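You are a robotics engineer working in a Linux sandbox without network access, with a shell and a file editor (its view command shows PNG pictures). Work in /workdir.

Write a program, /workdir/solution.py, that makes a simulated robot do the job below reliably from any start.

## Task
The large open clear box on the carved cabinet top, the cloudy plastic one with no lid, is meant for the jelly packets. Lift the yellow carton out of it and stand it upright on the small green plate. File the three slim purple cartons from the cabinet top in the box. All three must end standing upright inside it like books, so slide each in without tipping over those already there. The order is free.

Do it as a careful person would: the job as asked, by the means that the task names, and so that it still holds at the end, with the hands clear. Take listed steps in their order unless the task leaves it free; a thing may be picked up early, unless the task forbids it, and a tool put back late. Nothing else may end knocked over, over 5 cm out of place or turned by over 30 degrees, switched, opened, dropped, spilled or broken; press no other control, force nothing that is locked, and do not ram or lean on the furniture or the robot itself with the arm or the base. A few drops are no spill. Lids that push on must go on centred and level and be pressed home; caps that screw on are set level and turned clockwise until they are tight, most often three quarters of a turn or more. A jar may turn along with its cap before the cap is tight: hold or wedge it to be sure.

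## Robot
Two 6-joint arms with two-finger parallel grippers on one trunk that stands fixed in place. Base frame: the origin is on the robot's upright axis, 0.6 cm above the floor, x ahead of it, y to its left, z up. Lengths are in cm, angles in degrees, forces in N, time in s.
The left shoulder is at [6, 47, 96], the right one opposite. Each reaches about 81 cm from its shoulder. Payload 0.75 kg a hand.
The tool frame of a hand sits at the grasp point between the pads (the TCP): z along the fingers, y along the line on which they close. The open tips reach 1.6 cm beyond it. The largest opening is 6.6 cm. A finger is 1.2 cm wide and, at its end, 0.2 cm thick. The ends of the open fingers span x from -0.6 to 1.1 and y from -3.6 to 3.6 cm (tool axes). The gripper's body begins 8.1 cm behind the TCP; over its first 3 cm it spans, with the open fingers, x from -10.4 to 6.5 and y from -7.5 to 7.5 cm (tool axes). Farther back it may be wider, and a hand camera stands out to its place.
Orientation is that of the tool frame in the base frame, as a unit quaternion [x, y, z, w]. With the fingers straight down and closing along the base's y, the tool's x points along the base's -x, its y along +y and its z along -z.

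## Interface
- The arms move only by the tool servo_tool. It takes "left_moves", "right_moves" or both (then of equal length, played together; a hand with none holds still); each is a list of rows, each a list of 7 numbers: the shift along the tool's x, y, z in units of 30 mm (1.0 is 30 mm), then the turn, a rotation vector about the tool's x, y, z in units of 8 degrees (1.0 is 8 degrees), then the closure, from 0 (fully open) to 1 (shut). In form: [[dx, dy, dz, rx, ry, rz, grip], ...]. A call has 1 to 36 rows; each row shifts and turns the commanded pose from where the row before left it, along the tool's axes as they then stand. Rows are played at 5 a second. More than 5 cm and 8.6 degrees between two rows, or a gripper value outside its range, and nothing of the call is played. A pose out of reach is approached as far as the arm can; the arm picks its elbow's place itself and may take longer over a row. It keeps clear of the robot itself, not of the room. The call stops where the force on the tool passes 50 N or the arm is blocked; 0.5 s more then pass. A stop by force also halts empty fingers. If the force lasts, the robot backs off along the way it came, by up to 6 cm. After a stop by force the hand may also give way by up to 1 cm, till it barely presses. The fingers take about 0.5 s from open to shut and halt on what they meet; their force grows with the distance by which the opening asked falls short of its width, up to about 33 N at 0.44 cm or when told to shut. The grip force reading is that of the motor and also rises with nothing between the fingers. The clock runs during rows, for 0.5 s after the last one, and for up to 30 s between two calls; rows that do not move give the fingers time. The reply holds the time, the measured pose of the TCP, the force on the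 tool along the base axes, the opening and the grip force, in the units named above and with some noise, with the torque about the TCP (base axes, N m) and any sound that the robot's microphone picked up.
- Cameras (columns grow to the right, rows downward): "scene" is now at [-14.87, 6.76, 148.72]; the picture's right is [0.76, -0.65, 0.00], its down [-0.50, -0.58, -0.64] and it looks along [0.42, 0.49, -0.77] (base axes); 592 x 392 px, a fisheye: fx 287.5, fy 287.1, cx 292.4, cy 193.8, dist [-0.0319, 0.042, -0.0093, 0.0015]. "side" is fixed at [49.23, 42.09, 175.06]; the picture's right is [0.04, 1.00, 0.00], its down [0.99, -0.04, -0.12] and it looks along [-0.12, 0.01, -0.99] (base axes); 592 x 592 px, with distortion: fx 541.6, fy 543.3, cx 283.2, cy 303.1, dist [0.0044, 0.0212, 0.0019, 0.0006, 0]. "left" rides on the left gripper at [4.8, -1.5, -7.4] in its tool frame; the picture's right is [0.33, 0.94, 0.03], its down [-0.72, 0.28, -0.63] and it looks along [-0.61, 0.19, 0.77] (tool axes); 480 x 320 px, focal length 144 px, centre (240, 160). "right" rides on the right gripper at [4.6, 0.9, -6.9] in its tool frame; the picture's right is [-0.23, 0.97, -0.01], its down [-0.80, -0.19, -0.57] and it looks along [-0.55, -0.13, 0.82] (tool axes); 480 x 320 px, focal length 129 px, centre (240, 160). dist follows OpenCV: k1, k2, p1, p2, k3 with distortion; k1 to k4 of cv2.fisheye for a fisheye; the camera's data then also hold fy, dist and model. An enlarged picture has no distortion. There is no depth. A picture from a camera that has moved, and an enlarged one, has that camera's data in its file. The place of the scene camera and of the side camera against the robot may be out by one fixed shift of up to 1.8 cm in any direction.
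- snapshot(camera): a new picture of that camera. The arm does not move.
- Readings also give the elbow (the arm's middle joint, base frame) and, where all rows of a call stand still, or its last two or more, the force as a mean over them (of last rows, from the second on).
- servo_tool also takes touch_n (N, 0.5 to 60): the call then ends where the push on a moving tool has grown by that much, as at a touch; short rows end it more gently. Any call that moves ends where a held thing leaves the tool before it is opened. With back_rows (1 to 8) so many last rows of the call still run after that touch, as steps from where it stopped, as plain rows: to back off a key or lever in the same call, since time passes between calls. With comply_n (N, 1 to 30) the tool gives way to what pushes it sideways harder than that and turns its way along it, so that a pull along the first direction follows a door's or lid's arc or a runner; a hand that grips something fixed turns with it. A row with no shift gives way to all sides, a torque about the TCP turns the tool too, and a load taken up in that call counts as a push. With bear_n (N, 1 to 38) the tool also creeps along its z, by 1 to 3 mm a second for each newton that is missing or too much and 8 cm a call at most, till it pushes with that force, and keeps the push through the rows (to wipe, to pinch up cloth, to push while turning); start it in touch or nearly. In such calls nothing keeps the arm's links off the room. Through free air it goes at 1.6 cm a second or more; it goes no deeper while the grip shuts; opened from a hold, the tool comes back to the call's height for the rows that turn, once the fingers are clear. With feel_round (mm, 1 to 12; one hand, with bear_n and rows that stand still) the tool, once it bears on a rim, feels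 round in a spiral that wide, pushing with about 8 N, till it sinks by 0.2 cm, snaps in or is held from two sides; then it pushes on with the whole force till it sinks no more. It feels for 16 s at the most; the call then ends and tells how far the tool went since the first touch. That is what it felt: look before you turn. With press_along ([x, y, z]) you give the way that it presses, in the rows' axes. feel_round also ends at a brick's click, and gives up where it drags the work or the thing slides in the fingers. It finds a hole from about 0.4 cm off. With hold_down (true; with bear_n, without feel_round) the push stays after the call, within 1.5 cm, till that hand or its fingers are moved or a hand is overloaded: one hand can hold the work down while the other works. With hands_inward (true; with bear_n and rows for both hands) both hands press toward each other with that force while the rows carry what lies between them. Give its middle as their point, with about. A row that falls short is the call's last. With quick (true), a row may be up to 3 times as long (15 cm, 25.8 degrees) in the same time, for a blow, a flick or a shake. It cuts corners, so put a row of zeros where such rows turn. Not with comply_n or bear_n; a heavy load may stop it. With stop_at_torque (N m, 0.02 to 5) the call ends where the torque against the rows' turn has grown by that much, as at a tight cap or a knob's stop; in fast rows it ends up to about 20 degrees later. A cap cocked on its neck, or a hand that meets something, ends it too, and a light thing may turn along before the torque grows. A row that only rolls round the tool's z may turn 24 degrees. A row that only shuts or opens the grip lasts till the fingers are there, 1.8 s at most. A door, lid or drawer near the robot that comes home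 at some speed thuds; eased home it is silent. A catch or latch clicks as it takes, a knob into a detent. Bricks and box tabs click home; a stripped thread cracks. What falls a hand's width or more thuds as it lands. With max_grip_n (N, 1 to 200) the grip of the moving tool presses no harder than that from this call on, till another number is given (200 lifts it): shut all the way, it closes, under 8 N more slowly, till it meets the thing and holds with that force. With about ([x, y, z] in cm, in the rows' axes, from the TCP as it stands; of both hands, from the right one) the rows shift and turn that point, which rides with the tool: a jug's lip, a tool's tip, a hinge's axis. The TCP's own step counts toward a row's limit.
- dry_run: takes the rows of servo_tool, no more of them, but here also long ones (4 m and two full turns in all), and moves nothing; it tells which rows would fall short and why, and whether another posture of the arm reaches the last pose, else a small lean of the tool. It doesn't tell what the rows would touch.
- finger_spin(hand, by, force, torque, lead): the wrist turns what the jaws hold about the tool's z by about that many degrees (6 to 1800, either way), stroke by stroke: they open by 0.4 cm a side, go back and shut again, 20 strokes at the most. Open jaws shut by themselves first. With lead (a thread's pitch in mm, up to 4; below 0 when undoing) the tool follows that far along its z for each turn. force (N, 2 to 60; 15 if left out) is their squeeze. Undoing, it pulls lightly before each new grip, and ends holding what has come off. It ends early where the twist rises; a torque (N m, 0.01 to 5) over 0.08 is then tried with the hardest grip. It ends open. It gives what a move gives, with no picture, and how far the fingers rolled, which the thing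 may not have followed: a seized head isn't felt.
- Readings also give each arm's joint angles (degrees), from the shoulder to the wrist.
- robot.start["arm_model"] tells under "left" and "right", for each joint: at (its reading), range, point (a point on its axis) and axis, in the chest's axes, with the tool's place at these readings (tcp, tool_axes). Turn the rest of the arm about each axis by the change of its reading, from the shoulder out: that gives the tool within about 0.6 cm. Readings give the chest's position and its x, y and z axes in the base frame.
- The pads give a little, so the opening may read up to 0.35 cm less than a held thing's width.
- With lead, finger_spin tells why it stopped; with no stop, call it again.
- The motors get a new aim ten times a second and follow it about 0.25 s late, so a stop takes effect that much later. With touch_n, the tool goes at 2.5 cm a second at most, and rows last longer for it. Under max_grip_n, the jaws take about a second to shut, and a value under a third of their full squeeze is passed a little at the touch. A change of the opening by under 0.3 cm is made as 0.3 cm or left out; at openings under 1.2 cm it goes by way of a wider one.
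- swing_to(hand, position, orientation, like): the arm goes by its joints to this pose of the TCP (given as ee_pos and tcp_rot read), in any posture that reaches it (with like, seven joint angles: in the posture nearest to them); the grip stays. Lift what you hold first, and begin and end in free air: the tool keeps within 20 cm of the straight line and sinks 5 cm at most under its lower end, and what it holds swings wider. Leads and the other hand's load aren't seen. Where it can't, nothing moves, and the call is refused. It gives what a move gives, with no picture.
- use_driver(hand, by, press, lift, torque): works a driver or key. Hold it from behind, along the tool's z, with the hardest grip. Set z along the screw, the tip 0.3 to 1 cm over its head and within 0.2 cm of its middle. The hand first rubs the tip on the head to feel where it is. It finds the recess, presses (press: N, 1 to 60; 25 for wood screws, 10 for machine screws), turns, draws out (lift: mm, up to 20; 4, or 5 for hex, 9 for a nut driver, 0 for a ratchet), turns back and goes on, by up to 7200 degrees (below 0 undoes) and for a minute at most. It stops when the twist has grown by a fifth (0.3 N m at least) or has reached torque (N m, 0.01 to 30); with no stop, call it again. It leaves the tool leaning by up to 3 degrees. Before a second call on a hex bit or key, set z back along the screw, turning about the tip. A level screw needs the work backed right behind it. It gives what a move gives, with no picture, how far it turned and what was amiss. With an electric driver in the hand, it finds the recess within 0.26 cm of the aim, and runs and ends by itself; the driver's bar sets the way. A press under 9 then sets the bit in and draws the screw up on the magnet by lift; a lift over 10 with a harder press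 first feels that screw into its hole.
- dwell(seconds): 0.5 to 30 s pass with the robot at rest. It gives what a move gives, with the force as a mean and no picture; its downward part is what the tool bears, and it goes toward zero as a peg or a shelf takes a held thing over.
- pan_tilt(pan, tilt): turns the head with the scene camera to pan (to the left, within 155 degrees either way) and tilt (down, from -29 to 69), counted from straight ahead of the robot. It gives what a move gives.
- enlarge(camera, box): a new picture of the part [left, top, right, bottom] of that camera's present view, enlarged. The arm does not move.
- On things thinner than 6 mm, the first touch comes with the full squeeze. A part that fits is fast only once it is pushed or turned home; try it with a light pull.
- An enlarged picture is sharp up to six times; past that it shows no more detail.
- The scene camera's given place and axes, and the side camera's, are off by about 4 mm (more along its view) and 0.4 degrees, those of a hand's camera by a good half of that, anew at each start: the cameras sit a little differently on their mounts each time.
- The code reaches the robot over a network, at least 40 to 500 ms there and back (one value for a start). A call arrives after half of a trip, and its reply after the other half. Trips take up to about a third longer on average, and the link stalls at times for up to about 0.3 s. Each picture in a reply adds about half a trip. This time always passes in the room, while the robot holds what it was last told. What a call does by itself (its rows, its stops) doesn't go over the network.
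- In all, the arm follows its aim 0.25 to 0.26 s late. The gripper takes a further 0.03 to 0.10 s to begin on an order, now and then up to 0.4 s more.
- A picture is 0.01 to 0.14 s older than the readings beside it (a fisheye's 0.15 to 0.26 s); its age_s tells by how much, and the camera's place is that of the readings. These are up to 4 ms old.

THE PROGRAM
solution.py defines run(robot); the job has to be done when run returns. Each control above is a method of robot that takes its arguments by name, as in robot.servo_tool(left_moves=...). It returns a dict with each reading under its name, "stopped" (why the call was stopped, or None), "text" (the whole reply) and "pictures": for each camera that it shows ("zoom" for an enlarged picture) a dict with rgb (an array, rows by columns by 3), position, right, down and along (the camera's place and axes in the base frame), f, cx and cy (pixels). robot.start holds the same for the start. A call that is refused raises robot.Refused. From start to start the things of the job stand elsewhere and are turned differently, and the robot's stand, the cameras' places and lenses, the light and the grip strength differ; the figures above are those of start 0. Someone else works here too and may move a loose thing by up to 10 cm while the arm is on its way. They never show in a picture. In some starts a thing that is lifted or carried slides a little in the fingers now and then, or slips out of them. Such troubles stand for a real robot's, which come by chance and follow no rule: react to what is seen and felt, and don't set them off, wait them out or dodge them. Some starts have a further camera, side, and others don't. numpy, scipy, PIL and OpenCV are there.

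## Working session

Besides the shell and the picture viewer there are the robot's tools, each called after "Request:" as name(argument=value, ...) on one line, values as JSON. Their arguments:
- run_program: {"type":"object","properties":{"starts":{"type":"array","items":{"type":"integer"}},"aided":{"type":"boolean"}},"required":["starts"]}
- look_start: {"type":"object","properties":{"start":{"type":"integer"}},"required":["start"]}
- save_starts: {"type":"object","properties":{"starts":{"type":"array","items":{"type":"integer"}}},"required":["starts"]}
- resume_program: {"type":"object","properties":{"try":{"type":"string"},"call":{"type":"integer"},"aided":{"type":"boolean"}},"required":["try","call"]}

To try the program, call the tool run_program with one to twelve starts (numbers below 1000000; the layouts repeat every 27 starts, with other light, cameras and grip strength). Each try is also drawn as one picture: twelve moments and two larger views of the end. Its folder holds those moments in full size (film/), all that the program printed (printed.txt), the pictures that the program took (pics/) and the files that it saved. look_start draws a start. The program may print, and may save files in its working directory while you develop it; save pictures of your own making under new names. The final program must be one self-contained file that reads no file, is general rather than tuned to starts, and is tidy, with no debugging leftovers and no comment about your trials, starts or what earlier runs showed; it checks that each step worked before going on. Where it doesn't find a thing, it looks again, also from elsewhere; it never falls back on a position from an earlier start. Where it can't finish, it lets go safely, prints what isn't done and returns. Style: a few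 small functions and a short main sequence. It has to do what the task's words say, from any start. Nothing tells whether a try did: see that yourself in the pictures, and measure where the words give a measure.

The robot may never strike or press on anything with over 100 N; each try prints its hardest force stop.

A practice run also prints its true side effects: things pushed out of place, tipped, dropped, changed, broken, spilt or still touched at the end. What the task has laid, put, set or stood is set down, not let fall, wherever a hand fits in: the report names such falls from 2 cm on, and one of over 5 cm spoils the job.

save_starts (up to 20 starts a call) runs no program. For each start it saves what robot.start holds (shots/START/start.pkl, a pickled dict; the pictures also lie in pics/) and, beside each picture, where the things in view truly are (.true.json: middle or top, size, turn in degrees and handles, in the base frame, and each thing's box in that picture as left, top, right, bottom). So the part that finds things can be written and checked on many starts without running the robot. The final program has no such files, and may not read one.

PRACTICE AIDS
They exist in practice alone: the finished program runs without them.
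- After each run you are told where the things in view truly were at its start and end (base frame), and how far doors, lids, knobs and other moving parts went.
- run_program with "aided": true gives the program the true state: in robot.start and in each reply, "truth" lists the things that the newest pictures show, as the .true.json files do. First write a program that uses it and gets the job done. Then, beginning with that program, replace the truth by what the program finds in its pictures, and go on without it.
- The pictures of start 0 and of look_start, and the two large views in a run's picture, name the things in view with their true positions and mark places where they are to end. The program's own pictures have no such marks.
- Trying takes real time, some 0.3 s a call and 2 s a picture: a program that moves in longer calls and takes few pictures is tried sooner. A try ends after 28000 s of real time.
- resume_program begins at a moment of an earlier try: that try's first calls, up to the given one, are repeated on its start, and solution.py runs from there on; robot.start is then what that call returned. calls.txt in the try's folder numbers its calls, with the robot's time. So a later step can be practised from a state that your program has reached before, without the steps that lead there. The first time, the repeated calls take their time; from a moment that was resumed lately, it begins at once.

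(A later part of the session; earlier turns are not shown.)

```bash
cd /workdir && cat src/c_room.py src/d_arm.py
```

```text
class Room:
    """The cabinet top, the wall behind it and the bystanders on it.

    Its own frame has x along the back edge and y away from the wall."""

    def __init__(self, view, level, things):
        wood = ndimage.binary_opening(cv2.blur(view.colours["wood"], (3, 3)) > 0.4, iterations=2)
        parts, _ = ndimage.label(wood)
        cabinet = np.isin(parts, parts[view.cover(things, 3) & wood])
        self.pose = back_edge(view, cabinet, level)
        along = self.local(view.onto(np.argwhere(cabinet)[:, ::-1], level))[:, 0]
        plan = self.local(np.vstack([thing.corners() for thing in things]))
        self.ends = max(along.min(), plan[:, 0].min() - 25), min(along.max(), plan[:, 0].max() + 25)
        self.sure = plan[:, 0].min(), plan[:, 0].max(), plan[:, 1].max()
        self.origin = np.array([self.ends[0] - 10, -4, 0])
        self.distances = self.distance_map(view, things)

    def local(self, points):
        return (points - self.pose[:3, 3]) @ self.pose[:3, :3]

    def from_bystanders(self, points):
        cells = np.moveaxis(self.local(points) - self.origin, -1, 0)
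        return ndimage.map_coordinates(self.distances, cells, order=1, cval=50.0)

    def distance_map(self, view, things):
        """The distance from each cubic cm over the top to the nearest that the picture doesn't show to be free."""
        shape = (int(np.ptp(self.ends)) + 20, 56, 42)
        local = grid(*map(np.arange, shape)) + self.origin
        pixels = view.project(carry(self.pose, local))
        against_wall = (self.local(view.onto(pixels, self.pose[2, 3]))[:, 1] < -3).reshape(shape)
        x, y, z = local.T.reshape(3, *shape)
        known = view.cover(things, 1.0) | (view.colours["purple"] > 0.5) | own_body(view)

        def shows(mask, grain):
            return sample(ndimage.binary_opening(mask & ~known, iterations=grain) * 1.0, pixels).reshape(shape) > 0.5

        unclear = shows(cv2.blur(view.colours["wood"], (3, 3)) < 0.35, 3)
        solid = np.cumprod(ndimage.grey_closing(unclear, (1, 1, 7), mode="nearest")
                           & np.maximum.accumulate(unclear, axis=2), axis=2) > 0
        dark = shows(view.colours["wall"] < 0.3, 2) & against_wall & (z >= 12) & (z <= TALLEST)
        solid |= (dark.sum(2) >= 3)[..., None] & (y < 9)
        solid &= (x > self.ends[0] + 3) & (x < self.ends[1] - 3) & (y > 3) & (y < max(self.sure[2], 26)) & (z <= TALLEST)
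        return ndimage.distance_transform_edt(~solid) - 0.5 if solid.any() else np.full(shape, 50.0)


def back_edge(view, cabinet, level):
    """The frame of the straight line that bounds the cabinet's pixels on the far side."""
    columns = np.flatnonzero(cabinet.any(0))
    if len(columns) < 100:
        raise Trouble("the cabinet top is not in view")
    border = view.onto(np.column_stack([columns, cabinet.argmax(0)[columns]]), level)
    starts, ends = (border[::8][index] for index in np.triu_indices(len(border[::8]), 4))
    normals = unit(np.cross(ends - starts, UP))
    ahead = border @ normals.T - (starts * normals).sum(1)
    best = ((abs(ahead) < 0.6).sum(0) - 0.7 * ((ahead < -1.5) & (ahead > -25)).sum(0)).argmax()
    return upright(border[abs(ahead[:, best]) < 0.6].mean(0), bearing(normals[best]) - 90)


def own_body(view):
    """The pixels of the robot's platform and of all the black that hangs together with it."""
    deck = view.cover([replace(DECK, size=DECK.size * [1, 1, 0])], 0.5)
    parts, _ = ndimage.label(ndimage.binary_opening(view.colours["robot"] > 0.5, iterations=2))
    return deck | ndimage.binary_dilation(np.isin(parts, parts[deck & (parts > 0)]), iterations=4)


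# ---------------------------------------------------------------- arms

def tool_turn(yaw, roll, pitch):
    """The hand's orientation: fingers down and leaning ahead by pitch, with the hand camera behind them."""
    return Rotation.from_euler("ZXY", np.stack(np.broadcast_arrays(yaw, roll, 180 - pitch), -1), degrees=True)


def tool_angles(pose):
    yaw, roll, pitch = Rotation.from_matrix(pose[:3, :3]).as_euler("ZXY", degrees=True)
    return np.array([yaw, roll, wrap(180 - pitch)])


def raised(pose, height):
    return frame(height * UP) @ pose


def steps(start, goal, stride):
    """Poses on the straight way to the goal, no more than a stride and a row's turn apart."""
    step = np.linalg.inv(start) @ goal
    shift, turn = step[:3, 3], turn_of(step)
    shares = np.linspace(0, 1, int(max(norm(shift) / stride, norm(turn) / min(4 + stride, 8.4))) + 2)[1:, None]
    return start @ frame(shares * shift, spin(shares * turn))


class Arm:
    """One arm. Its hand is read to be at pose and meant to be at aim; order is what the motors were told."""

    def __init__(self, robot, side):
        self.robot, self.side, self.closure = robot, side, 0.0
        self.grasp = self.load = None  # the hand's pose in the frame of a held carton, and its foot in the hand's
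        model, picture = robot.start["arm_model"][side], robot.start["pictures"][side]
        joints = np.array([*model["point"], model["tcp"]])[[1, 3, 5, 7]]
        self.shoulder = joints[0] + robot.start["chest position"]
        self.upper, self.fore, self.hand = norm(np.diff(joints, axis=0))
        self.rest = frame(self.shoulder + [26, 0, 26], tool_turn(0, 0, 30))
        self.read(robot.start)
        self.aim, self.order, self.slack = self.pose, self.pose, np.zeros(2)
        self.camera = carry(np.linalg.inv(self.pose), (picture["position"] - 0.9 * np.array(picture["along"]))[None])[0]
        rail = grid([-1.2, 1.2], np.linspace(-6.5, 6.5, 5), [-9.2], [1.3])
        bracket = np.linspace([*self.camera, 1.3], [2, 0, -12, 0.4], 3)
        self.body = np.vstack([rail, bracket, [-8.2, 0, -12, 2.8], [0, 0, -14, 3.5], [0, 0, -20, 4]])

    def read(self, reply):
        self.pose = frame(reply[f"{self.side}_ee_pos"], Rotation.from_quat(reply[f"{self.side}_tcp_rot"]))
        self.opening, self.lift = reply[f"{self.side}_opening"], reply[f"{self.side}_wrist_force"][2]

    def held_up(self):
        """Grows as something keeps the hand from sinking: its lag and the force together, as friction blurs each."""
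        return self.pose[2, 3] - self.aim[2, 3] + max(self.lift, 4) / 8

    def wrist(self, poses):
        return poses[..., :3, 3] - self.hand * poses[..., :3, 2] - self.shoulder

    def spare_reach(self, poses):
        """How much farther out the wrist could go; the upper arm can't sink quite to the level."""
        wrist, lowest = self.wrist(poses), np.radians(10)
        stretched = np.sqrt(np.maximum((self.upper + self.fore - 1.2) ** 2 - wrist[..., 2] ** 2, 0))
        drop = np.maximum(self.upper * np.sin(lowest) - wrist[..., 2], 0)
        bent = self.upper * np.cos(lowest) + np.sqrt(np.maximum(self.fore ** 2 - drop ** 2, 0))
        return np.minimum(stretched, bent) - norm(wrist[..., :2])

    def bends(self, poses):
        """The upper arm's slope, and the forearm's against it."""
        wrist = self.wrist(poses)
        half = np.arccos(np.minimum(norm(wrist) / (self.upper + self.fore), 1))
        return np.degrees([np.arcsin(unit(wrist)[..., 2]) + half, -2 * half])

    def wrist_joints(self, poses):
        """The forearm's roll, the wrist's bend and the hand's roll."""
        forearm = tool_turn(bearing(self.wrist(poses)), 0, 90 + self.bends(poses).sum(0))
        return (forearm.inv() * Rotation.from_matrix(poses[..., :3, :3])).as_euler("ZYZ", degrees=True).T

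    def leaned(self, pose):
        """The pose leaned toward the shoulder, about the foot of the load, as far as the reach asks."""
        pivot = pose[:3, 3] if self.load is None else carry(pose, self.load).mean(0)
        leans = np.arange(0, 60, 0.5)
        poses = about(pivot, np.outer(leans, unit(np.cross(self.wrist(pose), UP)))) @ pose
        return poses[(np.minimum(self.spare_reach(poses), 0) - 0.04 * leans).argmax()]

    def take_aim(self, pose):
        """The order that gets the hand to a pose: shoulder and elbow stick, so it leads them the way they are going."""
        wrist, bends = self.wrist(pose), self.bends(pose)
        lead = self.slack + 2 * (bends - self.bends(self.aim))
        self.aim, self.slack = pose, np.clip(lead, [-0.35, -0.6], [0.045 * norm(wrist[:2]), 0.4])
        axis = unit(np.cross(wrist, UP))
        elbow = self.shoulder + spin(-axis * bends[1] / 2).apply(unit(wrist)) * self.upper
        return about(self.shoulder, axis * self.slack[0]) @ about(elbow, axis * self.slack[1]) @ pose

    def play(self, rows, **options):
        rows = [[*map(float, row), self.closure] for row in rows]
        for first in range(0, len(rows), 36):
            reply = self.robot.servo_tool(**{f"{self.side}_moves": rows[first:first + 36]}, **options)
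            self.read(reply)
            dbg_move(self, rows, reply)  #DBG
            if reply["stopped"]:
                self.aim, self.order, self.slack = self.pose, self.pose, np.zeros(2)
                raise Trouble(f"the {self.side} arm {reply['stopped']}")
        if "out of reach" in reply["text"] and self.catch_up() > 2.5:
            raise Trouble(f"the {self.side} arm doesn't get there")

    def catch_up(self):
        """Counts anew from where the hand is if the motors have not followed their orders. Gives by how much."""
        short = norm(self.aim[:3, 3] - self.pose[:3, 3])
        if short > 1.2:
            self.aim = self.pose
            self.order = self.take_aim(self.pose)
        return short

    def follow(self, poses, stride):
        """Takes the aim through the poses in straight lines, by about a stride a row."""
        orders = [self.order]
        for goal in poses:
            for pose in steps(self.aim, self.leaned(goal), stride):
                orders.extend(steps(orders[-1], self.take_aim(pose), 4.9))
        moves, self.order = np.linalg.inv(orders[:-1]) @ orders[1:], orders[-1]
        self.play([*np.hstack([moves[:, :3, 3] / 3, turn_of(moves) / 8]), np.zeros(6)])

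    def steer(self, goal, tries=1):
        """Goes straight to the goal, and aims past it until the soft joints have brought the hand there."""
        goal = self.leaned(goal)
        for _ in range(tries):
            shift, turn = goal[:3, 3] - self.pose[:3, 3], turn_of(goal @ np.linalg.inv(self.pose))
            self.follow([frame(shift) @ about(self.aim[:3, 3], turn) @ self.aim], 1.5)
            miss = goal[:3, 3] - self.pose[:3, 3]
            if abs(miss @ goal[:3, 1]) < 0.25 and norm(miss) < 0.7:
                return

    def relax(self, height):
        """Takes back a push downward, without lifting the hand."""
        self.aim = raised(self.aim, height)
        self.follow([self.aim], 1)

    def rise(self, height):
        self.follow(steps(self.aim, raised(self.aim, height), 2), 2.5)

    def holds(self, carton):
        return -0.7 < self.opening - carton.size[1] < 1.2

    def open(self, width):
        self.closure, self.grasp, self.load = float(np.clip(1 - width / FULL_OPENING, 0, 1)), None, None
        self.play([np.zeros(6)])

    def shut(self, grasp):
        self.closure, self.grasp = 1.0, grasp
        self.play([np.zeros(6)] * 2, max_grip_n=GRIP_FORCE)

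    def look(self):
        return View(self.robot.snapshot(camera=self.side)["pictures"][self.side])
```

```bash
cd /workdir && cat src/e_plan.py
```

```text
# ---------------------------------------------------------------- planning

PITCHES = np.arange(-10.0, 56, 5)
ROLLS = np.arange(-32.0, 33, 4)
TRANSFER_COST = 6


def grasp_of(carton, pitch, roll=0.0):
    """The hand's pose in the carton's frame; a leaning hand takes hold nearer its own end."""
    back, depth = carton.size[0] * pitch / 180, (0.24 * carton.size[2] - 0.55) * np.cos(np.radians(pitch)) ** 0.5
    return frame([-back, 0, -depth], tool_turn(0, roll, pitch))


def finger_balls(opening):
    """Balls (x, y, z, radius) along the outside of the wedge-shaped fingers."""
    along = np.array([0, 1.5, 3, 4.2, 5.4, 6.5])
    return np.vstack([np.column_stack([x * (0.6 + 0.36 * along), y * (opening / 2 + 0.2 + 0.41 * along),
                                       1.6 - along, 0 * along]) for x, y in grid([-1, 1], [-1, 1])])


def foot_of(carton):
    return grid([-0.5, 0, 0.5], [-0.5, 0.5], [-1]) * carton.size


def clearances(room, things, points, radii=0.0):
    """How far each set of balls stays from the things, from the wall and from the bystanders."""
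    nearest = np.min([thing.distance(points) for thing in [DECK, *things]], axis=0)
    return [(gap - radii).min(-1) for gap in (nearest, room.local(points)[..., 1], room.from_bystanders(points))]


def short_of(wanted, value):
    return np.maximum(wanted - value, 0) ** 2


def hand_cost(arm, poses, opening, room, things):
    """How awkward each pose is for an arm: stretched, twisted or close to something; infinite if out of reach."""
    cost = np.full(len(poses), np.inf)
    able = (arm.spare_reach(poses) > 0) & (norm(arm.wrist(poses)[:, :2]) > 12)
    poses = poses[able]
    if len(poses):
        swivel, bend, twist = abs(arm.wrist_joints(poses))
        strain = (short_of(3.2, arm.spare_reach(poses)) / 3 + short_of(0, arm.spare_reach(raised(poses, 13))) / 8
                  + (swivel / 75) ** 4 + short_of(18, bend) / 20 + (twist / 110) ** 4)
        forearm = arm.shoulder + 12 * UP + (arm.wrist(poses) - 12 * UP)[:, None] * [[0.85], [0.7]]
        balls = np.concatenate([carry(poses, arm.body[:, :3]), forearm], axis=1)
        near, wall, bystander = clearances(room, things, balls, np.append(arm.body[:, 3], [3.5, 3.5]))
        fingers = clearances(room, things, carry(poses, finger_balls(opening)[:, :3]))
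        closeness = (2 * short_of(1.8, near) + 30 * short_of(0.9, near) + 2 * short_of(2.5, wall)
                     + 0.5 * short_of(3.5, bystander) + 4 * short_of(0.8, fingers[0]) + 0.5 * short_of(2, fingers[2]))
        cost[able] = np.where((swivel < 115) & (bend > 7) & (twist < 160), strain + closeness, np.inf)
    return cost


def pick_costs(arms, carton, stands, room, things, rolls=ROLLS):
    """The cost of taking a carton from each of the stands, by [arm, pitch, stand, roll].

    A rolled hand reaches farther, but has less play round the carton and swings its foot aside as it shuts."""
    swung = carry(stands[:, None] @ grasp_of(carton, 0, rolls) @ np.linalg.inv(grasp_of(carton, 0)), foot_of(carton))
    play = (FULL_OPENING - carton.size[1]) / 2 + grasp_of(carton, 0)[2, 3] * np.tan(np.radians(abs(rolls)))
    askew = (rolls / 7) ** 2 + 20 * short_of(0.7, play) + 4 * short_of(1, clearances(room, things, swung)[0])
    return np.array([[hand_cost(arm, (stands[:, None] @ grasp_of(carton, pitch, rolls)).reshape(-1, 4, 4),
                                carton.size[1] + 2.4, room, things).reshape(askew.shape)
                      + askew + ((pitch - 12) / 25) ** 2 + short_of(pitch, 35) / 150
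                      for pitch in PITCHES] for arm in arms])


def place_costs(arms, carton, goal, room, things):
    """The cost of bringing a carton to each of a goal's stands, by [arm, pitch, stand]."""
    return np.array([[hand_cost(arm, goal.stands @ grasp_of(carton, pitch), carton.size[1] + 1, room, things)
                      for pitch in PITCHES] for arm in arms]) + goal.costs + TRANSFER_COST


def first_picks(scene, carton):
    """The cost of taking a carton where it stands, from either end; a way that has failed there costs more."""
    costs = pick_costs(scene.arms, carton, upright(carton.top, carton.yaw + np.array([0, 180])), scene.room, scene.without(carton))
    for failed in scene.setbacks:
        if norm(failed.carton.top - carton.top) < 2:
            costs[scene.arms.index(failed.arm), abs(PITCHES - failed.pitch) <= 5] += 2 * TRANSFER_COST
    return costs


@dataclass
class Goal:
    """A place for a carton: the ways to stand there, what each costs in room and neatness, and what stands there now."""
    stands: np.ndarray
    costs: np.ndarray
    occupant: Thing = None


@dataclass
class Transfer:
    carton: Thing
    arm: Arm
    pitch: float
    roll: float
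    stand: np.ndarray
    cost: float
    goal: Goal


def on_plate(scene, carton):
    top = np.append(scene.the("plate").top[:2], scene.level + FLOOR["plate"] + carton.size[2])
    stands = upright(top, np.arange(0.0, 360, 10))
    feet = carry(stands, foot_of(carton))
    return Goal(stands, sum((short_of(9, other.beside(feet).min(-1)) / 12 for other in scene.every("purple")), np.zeros(len(stands))))


def in_box(scene, carton):
    """The three places of the row, across the box and evenly between its ends and the cartons already there."""
    box = scene.the("box")
    filed = [other for other in scene.every("purple") if scene.boxed(other.top)]
    filed.sort(key=lambda other: other.top @ box.pose[:3, 0])
    places = [(other.top - box.top) @ box.pose[:3, 0] for other in filed]
    end = box.size[0] / 2 + carton.size[1] / 2
    taken = min(combinations((1, 2, 3), len(filed)), key=lambda slots: norm((np.array(slots) - 2) * end / 2 - places))
    shift, skew, way = grid([-1.4, -0.7, 0, 0.7, 1.4], np.arange(-12, 13, 4), [90, 270]).T
    height = scene.level + FLOOR["box"] + carton.size[2] - box.top[2]
    for slot in (1, 2, 3):
        along, occupant = np.interp(slot, [0, *taken, 4], [-end, *places, end]), dict(zip(taken, filed)).get(slot)
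        stands = box.pose @ upright(np.column_stack(np.broadcast_arrays(along, shift, height)), way + skew)
        gap = clearances(scene.room, scene.without(carton, occupant), carry(stands, foot_of(carton)))[0]
        yield Goal(stands, (skew / 4) ** 2 + (shift / 1.6) ** 2 + 4 * short_of(1.6, gap), occupant)


def stopovers(scene, carton):
    """Ways to stand for a while: on the open top, or for the yellow carton in the box."""
    room, (first, last, front) = scene.room, scene.room.sure
    x, y, yaw, way = grid(np.arange(first + 4, last - 4, 1.5), np.arange(front - 3.5, 6, -1.5),
                          np.arange(0, 180, 15), [0, 180]).T
    stands = room.pose @ upright(np.column_stack(np.broadcast_arrays(x, y, carton.size[2])), yaw + way)
    feet = carry(stands, foot_of(carton))
    gaps = [room.from_bystanders(feet + UP), room.local(feet)[..., 1]]
    for thing in [DECK, *scene.without(carton)]:
        inside = thing.kind == "box" and carton.kind == "yellow" and thing.beside(stands[:, :3, 3]) < 0
        stands[:, 2, 3] += inside * FLOOR["box"]
        gaps.append((thing.beside(feet).T * np.where(inside, -1, 1)).T)
    gap = np.min(gaps, axis=(0, 2))
    free = (gap > 1.5) & (room.local(feet)[..., 1].max(1) < front - 1) & (norm(stands[:, :3, 3] - carton.top) < 60)
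    return Goal(stands[free], short_of(4.5, gap[free]) / 3)


def via_stopover(scene, carton, picks, finishes):
    """The handiest stopovers, and for each finish the cost by [arm, pitch, stand] of setting down and going on."""
    stops, others = stopovers(scene, carton), scene.without(carton)
    down = place_costs(scene.arms, carton, stops, scene.room, others)
    first = (down + picks.min((2, 3))[..., None]).min((0, 1))
    second = scene.arms[np.min(finishes, axis=(0, 2)).argmin()]
    handy = np.argsort(first + norm(stops.stands[:, :3, 3] - second.shoulder))[:600]
    ways = stops.stands[handy, None] @ upright(np.zeros(3), [0, 180])
    up = pick_costs(scene.arms, carton, ways.reshape(-1, 4, 4), scene.room, others, ROLLS[::2]).min(-1)
    onward = [(up + finish[..., None]).min((0, 1)).reshape(-1, 2).min(1) for finish in finishes]
    return stops.stands[handy], [down[..., handy] + cost for cost in onward]


def transfers(scene, carton, picks):
    """The best first transfer of a carton toward each of its goals."""
    def cheapest(goal, stands, costs):
        total = costs + picks.min((2, 3))[..., None]
        arm, pitch, stand = np.unravel_index(total.argmin(), total.shape)
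        way, roll = np.unravel_index(picks[arm, pitch].argmin(), picks.shape[2:])
        return Transfer(replace(carton, yaw=carton.yaw + 180 * way), scene.arms[arm], PITCHES[pitch], ROLLS[roll],
                        stands[stand], 0 if goal.occupant is carton else total.min(), goal)

    goals = [on_plate(scene, carton)] if carton.kind == "yellow" else list(in_box(scene, carton))
    direct = [place_costs(scene.arms, carton, goal, scene.room, scene.without(carton, goal.occupant)) for goal in goals]
    best = [cheapest(goal, goal.stands, costs) for goal, costs in zip(goals, direct)]
    if max(transfer.cost for transfer in best) > picks.min() + 2 * TRANSFER_COST:
        stands, relayed = via_stopover(scene, carton, picks, [costs.min(2) for costs in direct])
        if len(stands):
            best = [min(transfer, cheapest(transfer.goal, stands, costs), key=lambda way: way.cost)
                    for transfer, costs in zip(best, relayed)]
    return best


def plan(scene, cartons):
    """The easiest transfer to a free place, of those that together take the cartons to their goals most cheaply."""
    table = [transfers(scene, carton, first_picks(scene, carton)) for carton in cartons]
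    shares = ([row[goal] for row, goal in zip(table, order)] for order in permutations(range(len(table[0])), len(table)))
    dbg("plan", [[round(float(t.cost), 1) for t in row] for row in table])  #DBG
    return easiest(min(shares, key=lambda share: sum(min(transfer.cost, 1000) for transfer in share)))


def new_stand(scene, transfer):
    """The best stand for a carton that is already in the hand."""
    picks = np.full((2, len(PITCHES), 1, 1), np.inf)
    picks[scene.arms.index(transfer.arm), PITCHES == transfer.pitch] = 0
    return easiest(transfers(scene, transfer.carton, picks)).stand


def easiest(options):
    able = [transfer for transfer in options if np.isfinite(transfer.cost) and not transfer.goal.occupant]
    if not able:
        raise Trouble(f"the {options[0].carton.kind} carton or its place is out of reach")
    return min(able, key=lambda transfer: transfer.cost)


def route(scene, arm, goal):
    """Poses that lead up, across at the lowest height that clears everything, and down to the goal."""
    start = arm.aim
    first, last = tool_angles(start), tool_angles(goal)
    for angles, pose in ((first, start), (last, goal)):  # the hand can't roll on past facing its own shoulder
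        angles[0] = bearing(arm.wrist(pose)) + wrap(angles[0] - bearing(arm.wrist(pose)))
    balls = np.vstack([arm.body, finger_balls(arm.opening)])
    if arm.load is not None:
        balls = np.vstack([balls, np.pad(arm.load, ((0, 0), (0, 1)))])
    best = None, -np.inf
    for rise in range(0, 27, 2):
        ends = np.array([start[:3, 3], goal[:3, 3]])
        ends[:, 2] = np.maximum(ends[:, 2], ends[:, 2].min() + rise)
        count = int(max(norm(ends[1] - ends[0]) / 3.6, norm(last - first) / 6.5)) + 2
        poses = frame(np.linspace(*ends, count), tool_turn(*np.linspace(first, last, count).T))
        wall = clearances(scene.room, scene.things, carry(poses, balls[:, :3]), balls[:, 3])[1]
        poses[:, :3, 3] += np.outer(np.maximum(np.linspace(*np.minimum(wall[[0, -1]], 5), count) - wall, 0),
                                    scene.room.pose[:3, 1])
        poses = np.array([arm.leaned(pose) for pose in poses])
        near, _, bystander = clearances(scene.room, scene.things, carry(poses, balls[:, :3]), balls[:, 3])
        merit = min(near.min(), 4.5) + min(bystander.min(), 4.5) - 0.08 * rise
        if merit > best[1]:
            best = poses, merit
    return [*best[0], goal]
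```

```bash
cd /workdir && cat src/f_job.py src/z_dbg.py build.py ed.py sm.py
```

```text
# ---------------------------------------------------------------- the scene

def around(place, radius):
    return lambda tops: norm(tops[:, :2] - place[:2]) < radius


class Scene:
    """What is known of the cabinet top, in the frame in which the hands are read."""

    def __init__(self, robot):
        self.robot, self.arms = robot, [Arm(robot, "left"), Arm(robot, "right")]
        self.shift, self.level, self.sizes = np.zeros(3), None, dict(USUAL)
        self.head = self.overview = self.room = None
        self.things, self.setbacks = [], []

    def every(self, kind):
        return [thing for thing in self.things if thing.kind == kind]

    def the(self, kind):
        if not self.every(kind):
            raise Trouble(f"the {NAMES[kind]} is not to be seen")
        return self.every(kind)[0]

    def without(self, *cartons):
        return [thing for thing in self.things if not any(carton and carton.top is thing.top for carton in cartons)]

    def add(self, things):
        for thing in things:
            known = self.every(thing.kind)
            if len(known) < COUNTS[thing.kind] and all(other.beside(thing.top) > 1 for other in known):
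                self.things.append(thing)

    def missing(self):
        return [kind for kind, count in COUNTS.items() for _ in range(count - len(self.every(kind)))]

    def boxed(self, place):
        return any(box.beside(place) < 0 for box in self.every("box"))

    def astray(self):
        """The cartons that are not yet where they belong, the yellow one first."""
        return ([carton for carton in self.every("yellow")
                 if all(norm((carton.top - plate.top)[:2]) > 2.3 for plate in self.every("plate"))]
                + [carton for carton in self.every("purple") if not self.boxed(carton.top)])

    def turn_head(self, pan):
        self.robot.pan_tilt(pan=float(pan), tilt=50)
        self.head = self.robot.snapshot(camera="scene")["pictures"]["scene"]

    def enlarge(self, angles=(0, 0), span=0.66, white=None):
        """The head camera's view around a direction; both are in radians from its axis."""
        middle = np.array([self.head["cx"], self.head["cy"]]) + np.multiply(angles, self.head["f"])
        corners = middle + np.outer([-1, 1], [1, 0.5]) * span * self.head["f"]
        box = np.clip(corners, 0, self.head["rgb"].shape[1::-1]).astype(int).ravel().tolist()
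        return View(self.robot.enlarge(camera="scene", box=box)["pictures"]["zoom"], self.shift, white)

    def close_up(self, place, radius):
        local = self.overview.axes @ (place - self.overview.eye)
        angles = unit(local[:2]) * np.arctan2(norm(local[:2]), local[2])
        return self.enlarge(angles, radius / norm(local), self.overview.white)

    def face_work(self):
        """Turns the head to the yellow carton, and guesses the cabinet's height from how large the cartons look."""
        heights, nearby = np.arange(56.0, 104, 4), around(np.array([45, 0]), 85)
        for pan in (10, 45, -30, 80, -65):
            self.turn_head(pan)
            found = find(self.enlarge(), "yellow", USUAL["yellow"], heights, nearby, 0.05)
            if found:
                self.turn_head(bearing(found[0].top - self.head["position"]) * 0.85 + 0.15 * pan)
                self.overview = self.enlarge()
                purple = find(self.overview, "purple", USUAL["purple"], found[0].top[2] - np.arange(0, 12, 3), nearby, 0.05)
                if purple:
                    return self.take_measure(purple[0])
        raise Trouble("the cartons are not in view")

    def take_measure(self, carton):
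        carton, _ = refine(self.close_up(carton.top - 4 * UP, 16), carton, 0.06)
        scale = (carton.size / USUAL["purple"])[[0, 0, 2]]
        self.sizes = {kind: size * scale for kind, size in USUAL.items()}
        self.level = carton.top[2] - carton.size[2]
        self.rescale(1 / scale[1:].mean(), np.zeros(3))

    def rescale(self, factor, shift):
        """Stretches the scene about the head camera, which can't tell distances by itself, and shifts both."""
        eye = self.overview.eye
        self.shift, self.overview.eye = self.shift + shift, eye + shift
        self.level = eye[2] + (self.level - eye[2]) * factor + shift[2]
        self.sizes = {kind: size * factor for kind, size in self.sizes.items()}
        for thing in self.things:
            thing.top[:], thing.size = eye + (thing.top - eye) * factor + shift, thing.size * factor
        if self.things:
            self.room = Room(self.overview, self.level, self.things)

    def on_top(self, tops):
        if self.room is None:
            return norm(tops[:, :2] - self.overview.onto(self.overview.centre[None], self.level)[0, :2]) < 70
        x, y, _ = self.room.local(tops).T
        return (x > self.room.ends[0] - 15) & (x < self.room.ends[1] + 15) & (y > 0) & (y < self.room.sure[2] + 10)

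    def spot(self, view):
        """The things of the job that a picture shows."""
        return [thing for kind, size in self.sizes.items()
                for thing in find(view, kind, size, [self.level + size[2]], self.on_top,
                                  {"box": 0.02, "plate": 0.04}.get(kind, 0), self.every(kind))]

    def survey(self):
        """Finds everything anew in the head camera's view, and keeps in mind only what is hidden from it."""
        self.overview = view = self.enlarge()
        things = self.spot(view) + list(filter(view.hides, self.things))
        if not things:
            raise Trouble("nothing of the job is in view")
        self.things = []
        self.add(things)
        for carton in self.every("yellow") + self.every("purple"):
            floor = sum(FLOOR.get(base.kind, 0) for base in self.things if base.beside(carton.top) < 0)
            carton.top = view.onto(view.project(carton.top)[None], self.level + floor + carton.size[2])[0]
        self.room = Room(view, self.level, self.things)
        dbg_scene(self)  #DBG

    def changed(self, view, place, carried):
        """Whether a thing other than the carried one has come or gone near a place since the survey."""
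        points = grid(np.arange(-20, 20, 0.4), np.arange(-20, 20, 0.4), [0]).reshape(100, 100, 3) + [*place[:2], self.level]

        def covered(seen):
            thing = np.max([seen.match(kind, points) for kind in COUNTS], axis=0)
            return (thing - seen.match("wood", points)) * sample(1.0 - seen.cover(carried, 2.5), seen.project(points))

        change = ndimage.binary_opening(covered(self.overview) * covered(view) < -0.4, np.ones((2, 2)))
        dbg("changed", change.sum())  #DBG
        return change.sum() > 25


# ---------------------------------------------------------------- measuring a carton

def sight(arm, carton, radius, rise):
    """Finds a standing carton near its known place with the hand camera.

    Gives it, and the turn by which the hand truly stands off its reading."""
    view, tcp = arm.look(), arm.pose[:3, 3]
    dbg_log("sight", arm.pose, vars(carton), radius, rise)  #DBG

    def attempt(guess):
        swing = wrap(2 * (guess.yaw - carton.yaw)) / 2

        def model(by):
            return about(tcp, -by[3:]) @ upright(guess.top + by[:3], carton.yaw + swing), carton.size

        by, found, hidden = fit(view, carton.kind, model, [2, 2, 2, 3, 3, 8], (0.9, 0.6, 0.35, 0.2))
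        offset = np.append(by[3:5], np.clip(0.8 * (by[5] - swing), -4, 4))
        pose = about(tcp, offset) @ model(by)[0]
        quality = likeness(view, carton.kind, carton.size, model(by)[0]) + found / max(1 - hidden, 0.3)
        quality -= 0.3 * norm(pose[:3, 3] - carton.top) / radius
        dbg("  sight", pose[:3, 3] - carton.top, swing - by[5], by[3:5], "q", quality, found, hidden)  #DBG
        return quality, replace(carton, top=pose[:3, 3], yaw=bearing(pose[:3, 0])), offset

    guesses = search(view, carton.kind, carton.size, carton.top[2] + np.arange(-rise, rise + 0.1), around(carton.top, radius))
    quality, seen, offset = max(map(attempt, [carton, *islice(guesses, 4)]), key=lambda result: result[0])
    if quality < 0.9:
        raise Trouble(f"the {carton.kind} carton doesn't stand where it should")
    dbg_sight(seen, offset, quality)  #DBG
    return seen, offset


def check_hold(arm, carton):
    """Finds with the hand camera where the fingers now hold the carton, for it may have slid."""
    if not arm.holds(carton):
        raise Trouble(f"the {arm.side} hand doesn't hold the {carton.kind} carton")
    view, grasp = arm.look(), arm.grasp
    dbg_log("hold", arm.pose, vars(carton), grasp)  #DBG

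    def attempt(slide):
        def model(by):
            return arm.pose @ np.linalg.inv(grasp) @ about(grasp[:3, 3], by[3:]) @ frame(by[:3] - slide * UP), carton.size

        by, found, hidden = fit(view, carton.kind, model, [0.5, 0.1, 1, 0.3, 2, 0.3], (0.8, 0.6, 0.35, 0.2))
        return found / max(1 - hidden, 0.5) - 0.03 * abs(by[2] - slide), model(by)[0]

    quality, pose = max(map(attempt, np.arange(-1.2, 5, 1.2)), key=lambda result: result[0])
    if quality > 0.3:
        seen = np.linalg.inv(pose) @ arm.pose
        grasp = frame(seen[:3, 3] * [1, 0, 1], tool_turn(0, 0, tool_angles(seen)[2]))
    arm.grasp, arm.load = grasp, carry(np.linalg.inv(grasp), foot_of(carton))
    dbg_look(arm, "HOLD", -grasp[:3, 3], tool_angles(grasp)[2], "q", quality)  #DBG


def seen_hanging(view, carton, hand, grasp):
    """The pose of a held carton as the head camera shows it, or as the arm reads it if too little of it shows."""
    read = hand @ np.linalg.inv(grasp)

    def attempt(aside):
        def model(by):
            return read @ frame(by[:3] + [0, aside, 0]) @ about(grasp[:3, 3], by[3:]), carton.size

        by, found, hidden = fit(view, carton.kind, model, [0.3, 0.6, 0.3, 3, 1, 2], (1.4, 0.9, 0.5, 0.25))
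        clear = found > max(0.1, 0.6 * (1 - hidden)) and abs(by[3:]).max() < 12
        dbg("  try", by, found, hidden)  #DBG
        return (found - 0.02 * abs(aside), model(by)[0]) if clear else (0, read)

    dbg_log("hang", hand, vars(carton), grasp, view.eye, view.white)  #DBG
    return max(map(attempt, (0, -1.3, 1.3)), key=lambda result: result[0])[1]


# ---------------------------------------------------------------- looking about

def travel(scene, arm, goal):
    rest(scene, [other for other in scene.arms if other is not arm])
    arm.follow(route(scene, arm, goal), 4.2)


def rest(scene, arms):
    for arm in arms:
        if norm(arm.aim[:3, 3] - arm.rest[:3, 3]) > 3:
            arm.follow(route(scene, arm, arm.rest), 4.2)
            arm.catch_up()


def look_again(scene):
    rest(scene, scene.arms)
    scene.survey()


def look_round(scene):
    """Seeks what the head camera doesn't show with the hand cameras, from over the cabinet's front."""
    first, last = scene.room.ends
    for place in carry(scene.room.pose, grid(np.linspace(last - 22, first + 22, 3), [26], [TALLEST + 6])):
        arm = min(scene.arms, key=lambda arm: norm(place - arm.shoulder))
        pose = frame(place, tool_turn(bearing(-scene.room.pose[:3, 1]), 0, 12))
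        if scene.missing() and arm.spare_reach(pose) > -8 and norm(arm.wrist(pose)[:2]) > 15:
            arm.closure = 0.0
            travel(scene, arm, pose)
            seen = [thing for thing in scene.spot(arm.look()) if norm((thing.top - arm.pose[:3, 3])[:2]) < 32]
            misses = [known.top - thing.top for thing in seen for known in scene.every(thing.kind)]
            miss = np.median([miss for miss in misses if norm(miss) < 5] or [np.zeros(3)], axis=0)
            scene.add(replace(thing, top=thing.top + miss * [1, 1, 0]) for thing in seen)
            dbg("ROUND", STATE["n"], miss, [(t.kind, t.top, round(t.quality, 2)) for t in seen])  #DBG


def gauge(scene, height, doubt):
    """Settles the scene's distance from the head camera by looking at the yellow carton with a hand camera too."""
    for aside in (0, 25, -25):
        with suppress(Trouble):
            carton = scene.the("yellow")
            arm = min(scene.arms, key=lambda arm: norm(carton.top - arm.shoulder) + norm(carton.top - arm.aim[:3, 3]) / 8)
            yaw = bearing(unit((carton.top - arm.shoulder) * [1, 1, 0]) - scene.room.pose[:3, 1]) + aside
            travel(scene, arm, upright(carton.top, yaw) @ frame([-3 - 0.5 * height, 0, height], tool_turn(0, 0, 15)))
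            seen, offset = sight(arm, carton, doubt + 4, doubt)
            camera = carry(about(arm.pose[:3, 3], offset) @ arm.pose, arm.camera[None])[0]
            baseline, apparent = camera - scene.overview.eye, carton.top - scene.overview.eye - (seen.top - camera)
            factor = baseline @ apparent / (apparent @ apparent)
            dbg("gauge", factor, baseline - factor * apparent, scene.level, scene.sizes["purple"] * factor, scene.sizes["yellow"] * factor)  #DBG
            if norm(baseline - factor * apparent) < 2 + doubt / 3:
                return scene.rescale(factor, baseline - factor * apparent)
        look_again(scene)
    raise Trouble("the cameras don't agree on where the cartons are")


def get_bearings(scene):
    for arm in scene.arms:
        arm.follow([frame([-2, 0, 10]) @ arm.aim, arm.rest], 4.2)
    scene.face_work()
    scene.survey()
    gauge(scene, 20, 9)
    gauge(scene, 9, 3)


# ---------------------------------------------------------------- handling

def reach_round(scene, transfer):
    """Brings the open fingers round the carton's head, guided by the hand camera."""
    arm, carton = transfer.arm, transfer.carton
    grasp = grasp_of(carton, transfer.pitch, transfer.roll)
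    away = spin([transfer.roll, 0, 0]).apply([-0.15 - 0.7 * np.sin(np.radians(transfer.pitch)), 0, 1])
    crowded = any(thing.distance(carton.top) < 5 for thing in scene.without(carton))
    arm.closure = float(max(1 - (carton.size[1] + (2 if crowded else 3) + 0.05 * abs(transfer.roll)) / FULL_OPENING, 0))
    travel(scene, arm, carton.pose @ frame(away * (6 - grasp[2, 3])) @ grasp)
    for height, tries in ((3 - grasp[2, 3], 3), (0, 1)):
        seen, offset = sight(arm, carton, 3.5, 2)
        if norm(seen.top - carton.top) > (4 if height else 2) or abs(wrap(seen.yaw - carton.yaw)) > 12:
            raise Trouble(f"the {carton.kind} carton has been moved")
        carton = replace(carton, top=seen.top)
        goal = seen.pose @ frame(away * height) @ grasp
        goal = about(goal[:3, 3], -offset) @ goal
        arm.steer(goal, tries)
    if arm.pose[2, 3] > goal[2, 3] + 1.8:
        raise Trouble(f"the fingers don't get round the {carton.kind} carton")
    if abs((goal[:3, 3] - arm.pose[:3, 3]) @ goal[:3, 1]) > 0.35:
        arm.steer(goal)
    dbg_look(arm)  #DBG
    return seen


def pick(scene, transfer):
    """Takes hold of the carton and lifts it clear of the box's rim. The close look also trues the scene's height."""
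    arm, carton = transfer.arm, transfer.carton
    try:
        higher = 0.7 * (reach_round(scene, transfer).top[2] - carton.top[2])
    except Trouble:
        scene.setbacks.append(transfer)
        scene.things = scene.without(carton)
        raise
    scene.rescale(1, higher * UP)
    scene.things, transfer.stand = scene.without(carton), raised(transfer.stand, higher)
    arm.shut(grasp_of(carton, transfer.pitch))
    if not arm.holds(carton):  # a carton that stands askew in the jaws comes round once its foot is free
        arm.rise(1.5)
        arm.shut(arm.grasp)
    check_hold(arm, carton)
    arm.rise(scene.sizes["box"][2] + 3)
    check_hold(arm, carton)


def carry_over(scene, arm, carton, stand, wary):
    """Carries the carton to above its stand. Gives the hand's pose that will put it there."""
    travel(scene, arm, raised(stand @ arm.grasp, 5 + (scene.sizes["box"][2] - 1) * scene.boxed(stand[:3, 3])))
    check_hold(arm, carton)
    view = scene.close_up(stand[:3, 3] - 2 * UP, 24)
    hanging = seen_hanging(view, carton, arm.pose, arm.grasp)
    dbg_hang(arm.pose @ np.linalg.inv(arm.grasp), hanging, carton)  #DBG
    if wary and scene.changed(view, stand[:3, 3], [carton, carton.at(hanging)]):
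        raise Trouble("something has been moved")
    return stand @ np.linalg.inv(hanging) @ arm.pose


def lower(arm, goal):
    """Lowers the hand toward the goal until something bears its load. Gives how high over the goal that is."""
    height, free = arm.pose[2, 3] - goal[2, 3], arm.held_up()
    for _ in range(25):
        step = np.clip(height - 2, 0.7, 3.5)
        if height > 2.4:
            arm.steer(raised(goal, height - step))
        else:
            arm.follow([raised(arm.aim, -step)], 1)
        height, free = arm.pose[2, 3] - goal[2, 3], min(free + 0.15 * step, arm.held_up())
        dbg("  push", height, arm.held_up() - free)  #DBG
        if arm.held_up() > free + 1:
            dbg("  contact", arm.pose[:3, 3] - goal[:3, 3])  #DBG
            dbg_look(arm)  #DBG
            arm.relax(0.4 * (arm.held_up() - free))
            return height
        if height < -3:
            break
    raise Trouble("nothing bears the carton")


def deliver(scene, transfer):
    """Stands the held carton at its place and gives it as it should stand then.

    If something is amiss there, looks again and chooses anew; in the end, puts it back."""
    arm, carton, stand = transfer.arm, transfer.carton, transfer.stand
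    for attempt in range(5):
        try:
            if attempt:
                look_again(scene)
                stand = new_stand(scene, transfer) if attempt < 3 else carton.pose
            goal = carry_over(scene, arm, carton, stand, wary=not attempt)
            arm.steer(raised(goal, arm.pose[2, 3] - goal[2, 3] - 1), 3)
            if lower(arm, goal) < 3.5:
                return carton.at(stand)
            raise Trouble(f"something is in the {carton.kind} carton's way")
        except Trouble as trouble:
            if not arm.holds(carton):
                raise
            print("Trying again:", trouble)
    lower(arm, raised(arm.pose, carton.top[2] - arm.pose[2, 3] - 3))
    raise Trouble(f"there is no place for the {carton.kind} carton")


def move_carton(scene, transfer):
    arm = transfer.arm
    try:
        pick(scene, transfer)
        standing = deliver(scene, transfer)
    finally:
        if arm.grasp is not None:
            arm.open(arm.opening + (1.5 if scene.boxed(arm.pose[:3, 3]) else 2.4))
        arm.rise(9)
    sight(arm, standing, 3.5, 2)
    scene.add([standing])


def run(robot):
    scene = Scene(robot)
    try:
        get_bearings(scene)
        for _ in range(14):
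            try:
                look_again(scene)
                look_round(scene)
                if not scene.astray():
                    break
                transfer = plan(scene, scene.every(scene.astray()[0].kind))
                dbg("TRANSFER", transfer.carton.kind, transfer.carton.top, transfer.carton.yaw, transfer.arm.side, transfer.pitch, transfer.roll, "to", transfer.stand[:3, 3], bearing(transfer.stand[:3, 0]), transfer.cost)  #DBG
                move_carton(scene, transfer)
            except Trouble as trouble:
                print("Trying again:", trouble)
        rest(scene, scene.arms)
    except (Trouble, robot.Refused) as trouble:
        print("Giving up:", trouble)
    for kind in scene.missing():
        print(f"Not done: a {NAMES[kind]} is not to be seen standing")
    for carton in scene.astray():
        print(f"Not done: a {NAMES[carton.kind]} is not in its place")


# ================= debugging =================
import pickle, time, traceback
np.set_printoptions(precision=2, suppress=True, linewidth=250)
LOG, STATE = [], {"truth": None, "n": 0, "t": 0}


OUT = open("dbg.txt", "w", buffering=1)
_print = print


def print(*a):
    _print(*a)
    _print(*a, file=OUT)


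def dbg(*a):
    _print(*[round(float(x), 2) if isinstance(x, (float, np.floating)) else x for x in a], file=OUT)


TRUE_NAMES = {"purple": "jelly", "yellow": "dried mango", "box": "food box", "plate": "small plate"}


def true_of(kind, top):
    c = [t for t in STATE["truth"] or [] if t["name"].startswith(TRUE_NAMES[kind]) and len(t["size"]) == 3]
    if c:
        t = min(c, key=lambda t: norm(np.array(t["centre"]) + [0, 0, t["size"][2] / 2] - top))
        return np.array(t["centre"]) + [0, 0, t["size"][2] / 2], t["yaw"], t.get("tilt"), np.array(t["size"])


def dbg_scene(scene):
    out = []
    for th in scene.without():
        t = true_of(th.kind, th.top)
        out.append(f"{th.kind[:3]} {th.top.round(1)} {th.yaw:.0f} q{getattr(th, 'quality', 0):.2f}" + (f" E{(th.top - t[0]).round(1)} {wrap(2 * (th.yaw - t[1])) / 2:.0f}" if t else ""))
    dbg("SCENE", f"#{STATE['n']}", " | ".join(out))
    LOG.append(("scene", STATE["n"], dict(things=[(t.kind, t.top, t.yaw, t.size) for t in scene.without()], shift=scene.shift, level=scene.level, sizes=scene.sizes), None))


def dbg_sight(th, offset, q):
    t = true_of(th.kind, th.top)
    dbg("  SIGHT", f"#{STATE['n']}", th.top, th.yaw, "off", offset, "q", q, *(("E", th.top - t[0], wrap(2 * (th.yaw - t[1])) / 2, "size", t[3]) if t else ()))


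def dbg_log(name, *a):
    LOG.append((name, STATE["n"], a, None))


def dbg_move(arm, rows, reply):
    extra = [l for l in reply["text"].split("\n") if not l.startswith(("t:", "left_", "right_", "chest", "head", "left joints", "right joints"))]
    dbg("  mv", f"#{STATE['n']}", arm.side[0], len(rows), arm.pose[:3, 3], "lag", arm.pose[:3, 3] - arm.aim[:3, 3], "F", reply[f"{arm.side}_wrist_force"], arm.opening, reply["t"], reply["stopped"] or "", *extra)
    dbg_log("aim", arm.side, arm.aim, arm.pose, arm.load is not None, arm.order)


def dbg_look(arm, *a):
    if STATE["truth"] is None:
        return dbg("  LOOK", f"#{STATE['n']}", *a) if a else None
    if not a:
        arm.robot.snapshot(camera=arm.side)
    c = [t for t in STATE["truth"] if t["name"][:5] in ("jelly", "dried")]
    if c:
        t = min(c, key=lambda t: norm(np.array(t["centre"]) - arm.pose[:3, 3]))
        yaw = tool_angles(arm.pose)[0]
        rel = (np.array(t["centre"]) + [0, 0, t["size"][2] / 2] - arm.pose[:3, 3]) @ upright([0, 0, 0], yaw)[:3, :3]
        dbg("  LOOK", f"#{STATE['n']}", "carton", t["centre"], "rel", rel, "yaw", wrap(2 * (t["yaw"] - yaw)) / 2, "tilt", t.get("tilt"), "foot", t["foot_top_z"], "hand", tool_angles(arm.pose).round(), *a)


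def dbg_hang(expected, fitted, carton, *a):
    dbg("  hanging", f"#{STATE['n']}", *a)
    t = true_of(carton.kind, fitted[:3, 3])
    if t:
        mid = np.array([[0, 0, -carton.size[2] / 2]])
        c = t[0] - [0, 0, t[3][2] / 2]
        dbg("  HANG", f"#{STATE['n']}", "expE", carry(expected, mid)[0] - c, wrap(2 * (bearing(expected[:3, 0]) - t[1])) / 2, "fitE", carry(fitted, mid)[0] - c,
            wrap(2 * (bearing(fitted[:3, 0]) - t[1])) / 2, "tilt fit", np.degrees(np.arccos(fitted[2, 2])), "true", t[2])


class Spy:
    def __init__(self, robot):
        self._robot, self.start, self.Refused = robot, robot.start, robot.Refused
        STATE["truth"] = robot.start.get("truth")

    def __getattr__(self, name):
        def call(**k):
            r = getattr(self._robot, name)(**k)
            STATE["n"] += 1
            if r.get("pictures"):
                STATE["truth"] = r.get("truth")
                for cam, p in r["pictures"].items():
                    p = dict(p)
                    p["rgb"] = cv2.imencode(".png", np.asarray(p["rgb"]))[1]
                    LOG.append((cam, STATE["n"], p, r.get("truth")))
            else:
                LOG.append((name, STATE["n"], {a: b for a, b in r.items() if a not in ("truth",)}, None))
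            return r
        return call


_run = run


def run(robot):
    t0 = time.process_time()
    try:
        _run(Spy(robot))
    except Exception:
        print("CRASH", traceback.format_exc())
    dbg("cpu", round(time.process_time() - t0))
    pickle.dump(LOG, open("log.pkl", "wb"))
import sys,re
parts=['a_head','b_see','c_room','d_arm','e_plan','f_job']
s=''.join(open(f'src/{n}.py').read() for n in parts)
if 'final' in sys.argv:
    s=''.join(l for l in s.splitlines(True) if not l.rstrip().endswith('#DBG'))
else:
    s+=open('src/z_dbg.py').read()
compile(s,'solution.py','exec')
open('solution.py','w').write(s)
print(len(s.splitlines()),'lines')
A,B,C,D,P,J,Z=[f'/workdir/src/{n}.py' for n in('a_head','b_see','c_room','d_arm','e_plan','f_job','z_dbg')]
def sub(f,a,b,n=1):
    s=open(f).read();assert s.count(a)>=1,(f,a);assert n==0 or s.count(a)==n,(f,a,s.count(a));open(f,'w').write(s.replace(a,b))
import re,sys,glob,pickle,numpy as np
def arr(s): return np.array([float(x) for x in s.replace(',',' ').split()])
for d in sorted(sum((glob.glob(f'runs/{a}*') for a in sys.argv[1:]),[]),key=lambda d:(d[:8],int(d.split('start')[1]))):
    L=pickle.load(open(d+'/log.pkl','rb'));prev={};mv=[]
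    for l in L:
        for t in l[3] or []:
            if t['name'][:5] not in('jelly','dried') and 'centre' in t and 'yaw' in t:
                c=np.r_[t['centre'][:2],t['yaw']];p=prev.setdefault(t['name'],c)
                if np.hypot(*(c-p)[:2])>0.55 or abs((c-p+180)[2]%360-180)>3.5: mv.append(f"#{l[1]} {t['name'][-5:]}{(c-p).round(1).tolist()}");prev[t['name']]=c
    print('==',d[5:],*mv);cur=''
    for line in open(d+'/dbg.txt'):
        if m:=re.match(r'TRANSFER (\w+) .* (left|right) (\S+) (\S+) to.* (\S+)$',line):
            print(cur);cur=f' {m[1][0]}{m[2][0].upper()} p{float(m[3]):.0f} r{float(m[4]):.0f} c{float(m[5]):.0f}';k=0
        elif m:=re.match(r'  SIGHT #(\d+).* q (\S+)(?: E \[(.*?)\])?',line): cur+=f' S#{m[1]} q{float(m[2]):.1f}'+(f' z{arr(m[3])[2]:.1f}' if m[3] else '')
        elif m:=re.match(r'  LOOK #(\d+).*HOLD \[(.*?)\] (\S+) q (\S+)',line): cur+=f' H{arr(m[2])[2]:.1f}/{float(m[3]):.0f}'+(f'(q{m[4]})' if float(m[4])<.5 else '')
        elif m:=re.match(r'  hanging #(\d+)',line): cur+=f' hang#{m[1]}'
        elif m:=re.match(r'  HANG.*tilt fit (\S+) true (\S+)',line): cur+=f' t{float(m[1]):.0f}/{m[2]}'
        elif m:=re.match(r'changed (\d+)',line): cur+=f' CH{m[1]}' if int(m[1]) else ''
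        elif m:=re.match(r'  contact \[(.*?)\]',line): cur+=f' con{arr(m[1])[2]:.1f}';k=1
        elif (m:=re.match(r'  LOOK #(\d+).*tilt (\S+) foot \[(\S+),',line)) and k: cur+=f' #{m[1]} tilt{m[2]} foot{m[3]}';k=0
        elif m:=re.match(r'gauge (\S+) \[(.*?)\]',line): cur+=f' g{m[1]} {np.linalg.norm(arr(m[2])):.1f}'
        elif line.startswith('  mv'):
            if m:=re.match(r'  mv (#\d+) .*F \[.*?\] [\d.]+ [\d.]+ +([a-zA-Z].*)',line): cur+=f' <{m[1]} {m[2][:60]}>'
        elif not line.startswith(('  ','SCENE','plan','cpu','missing [] left 0','Not done')): cur+=' !!'+line.strip()[:150]
    print(cur)
```

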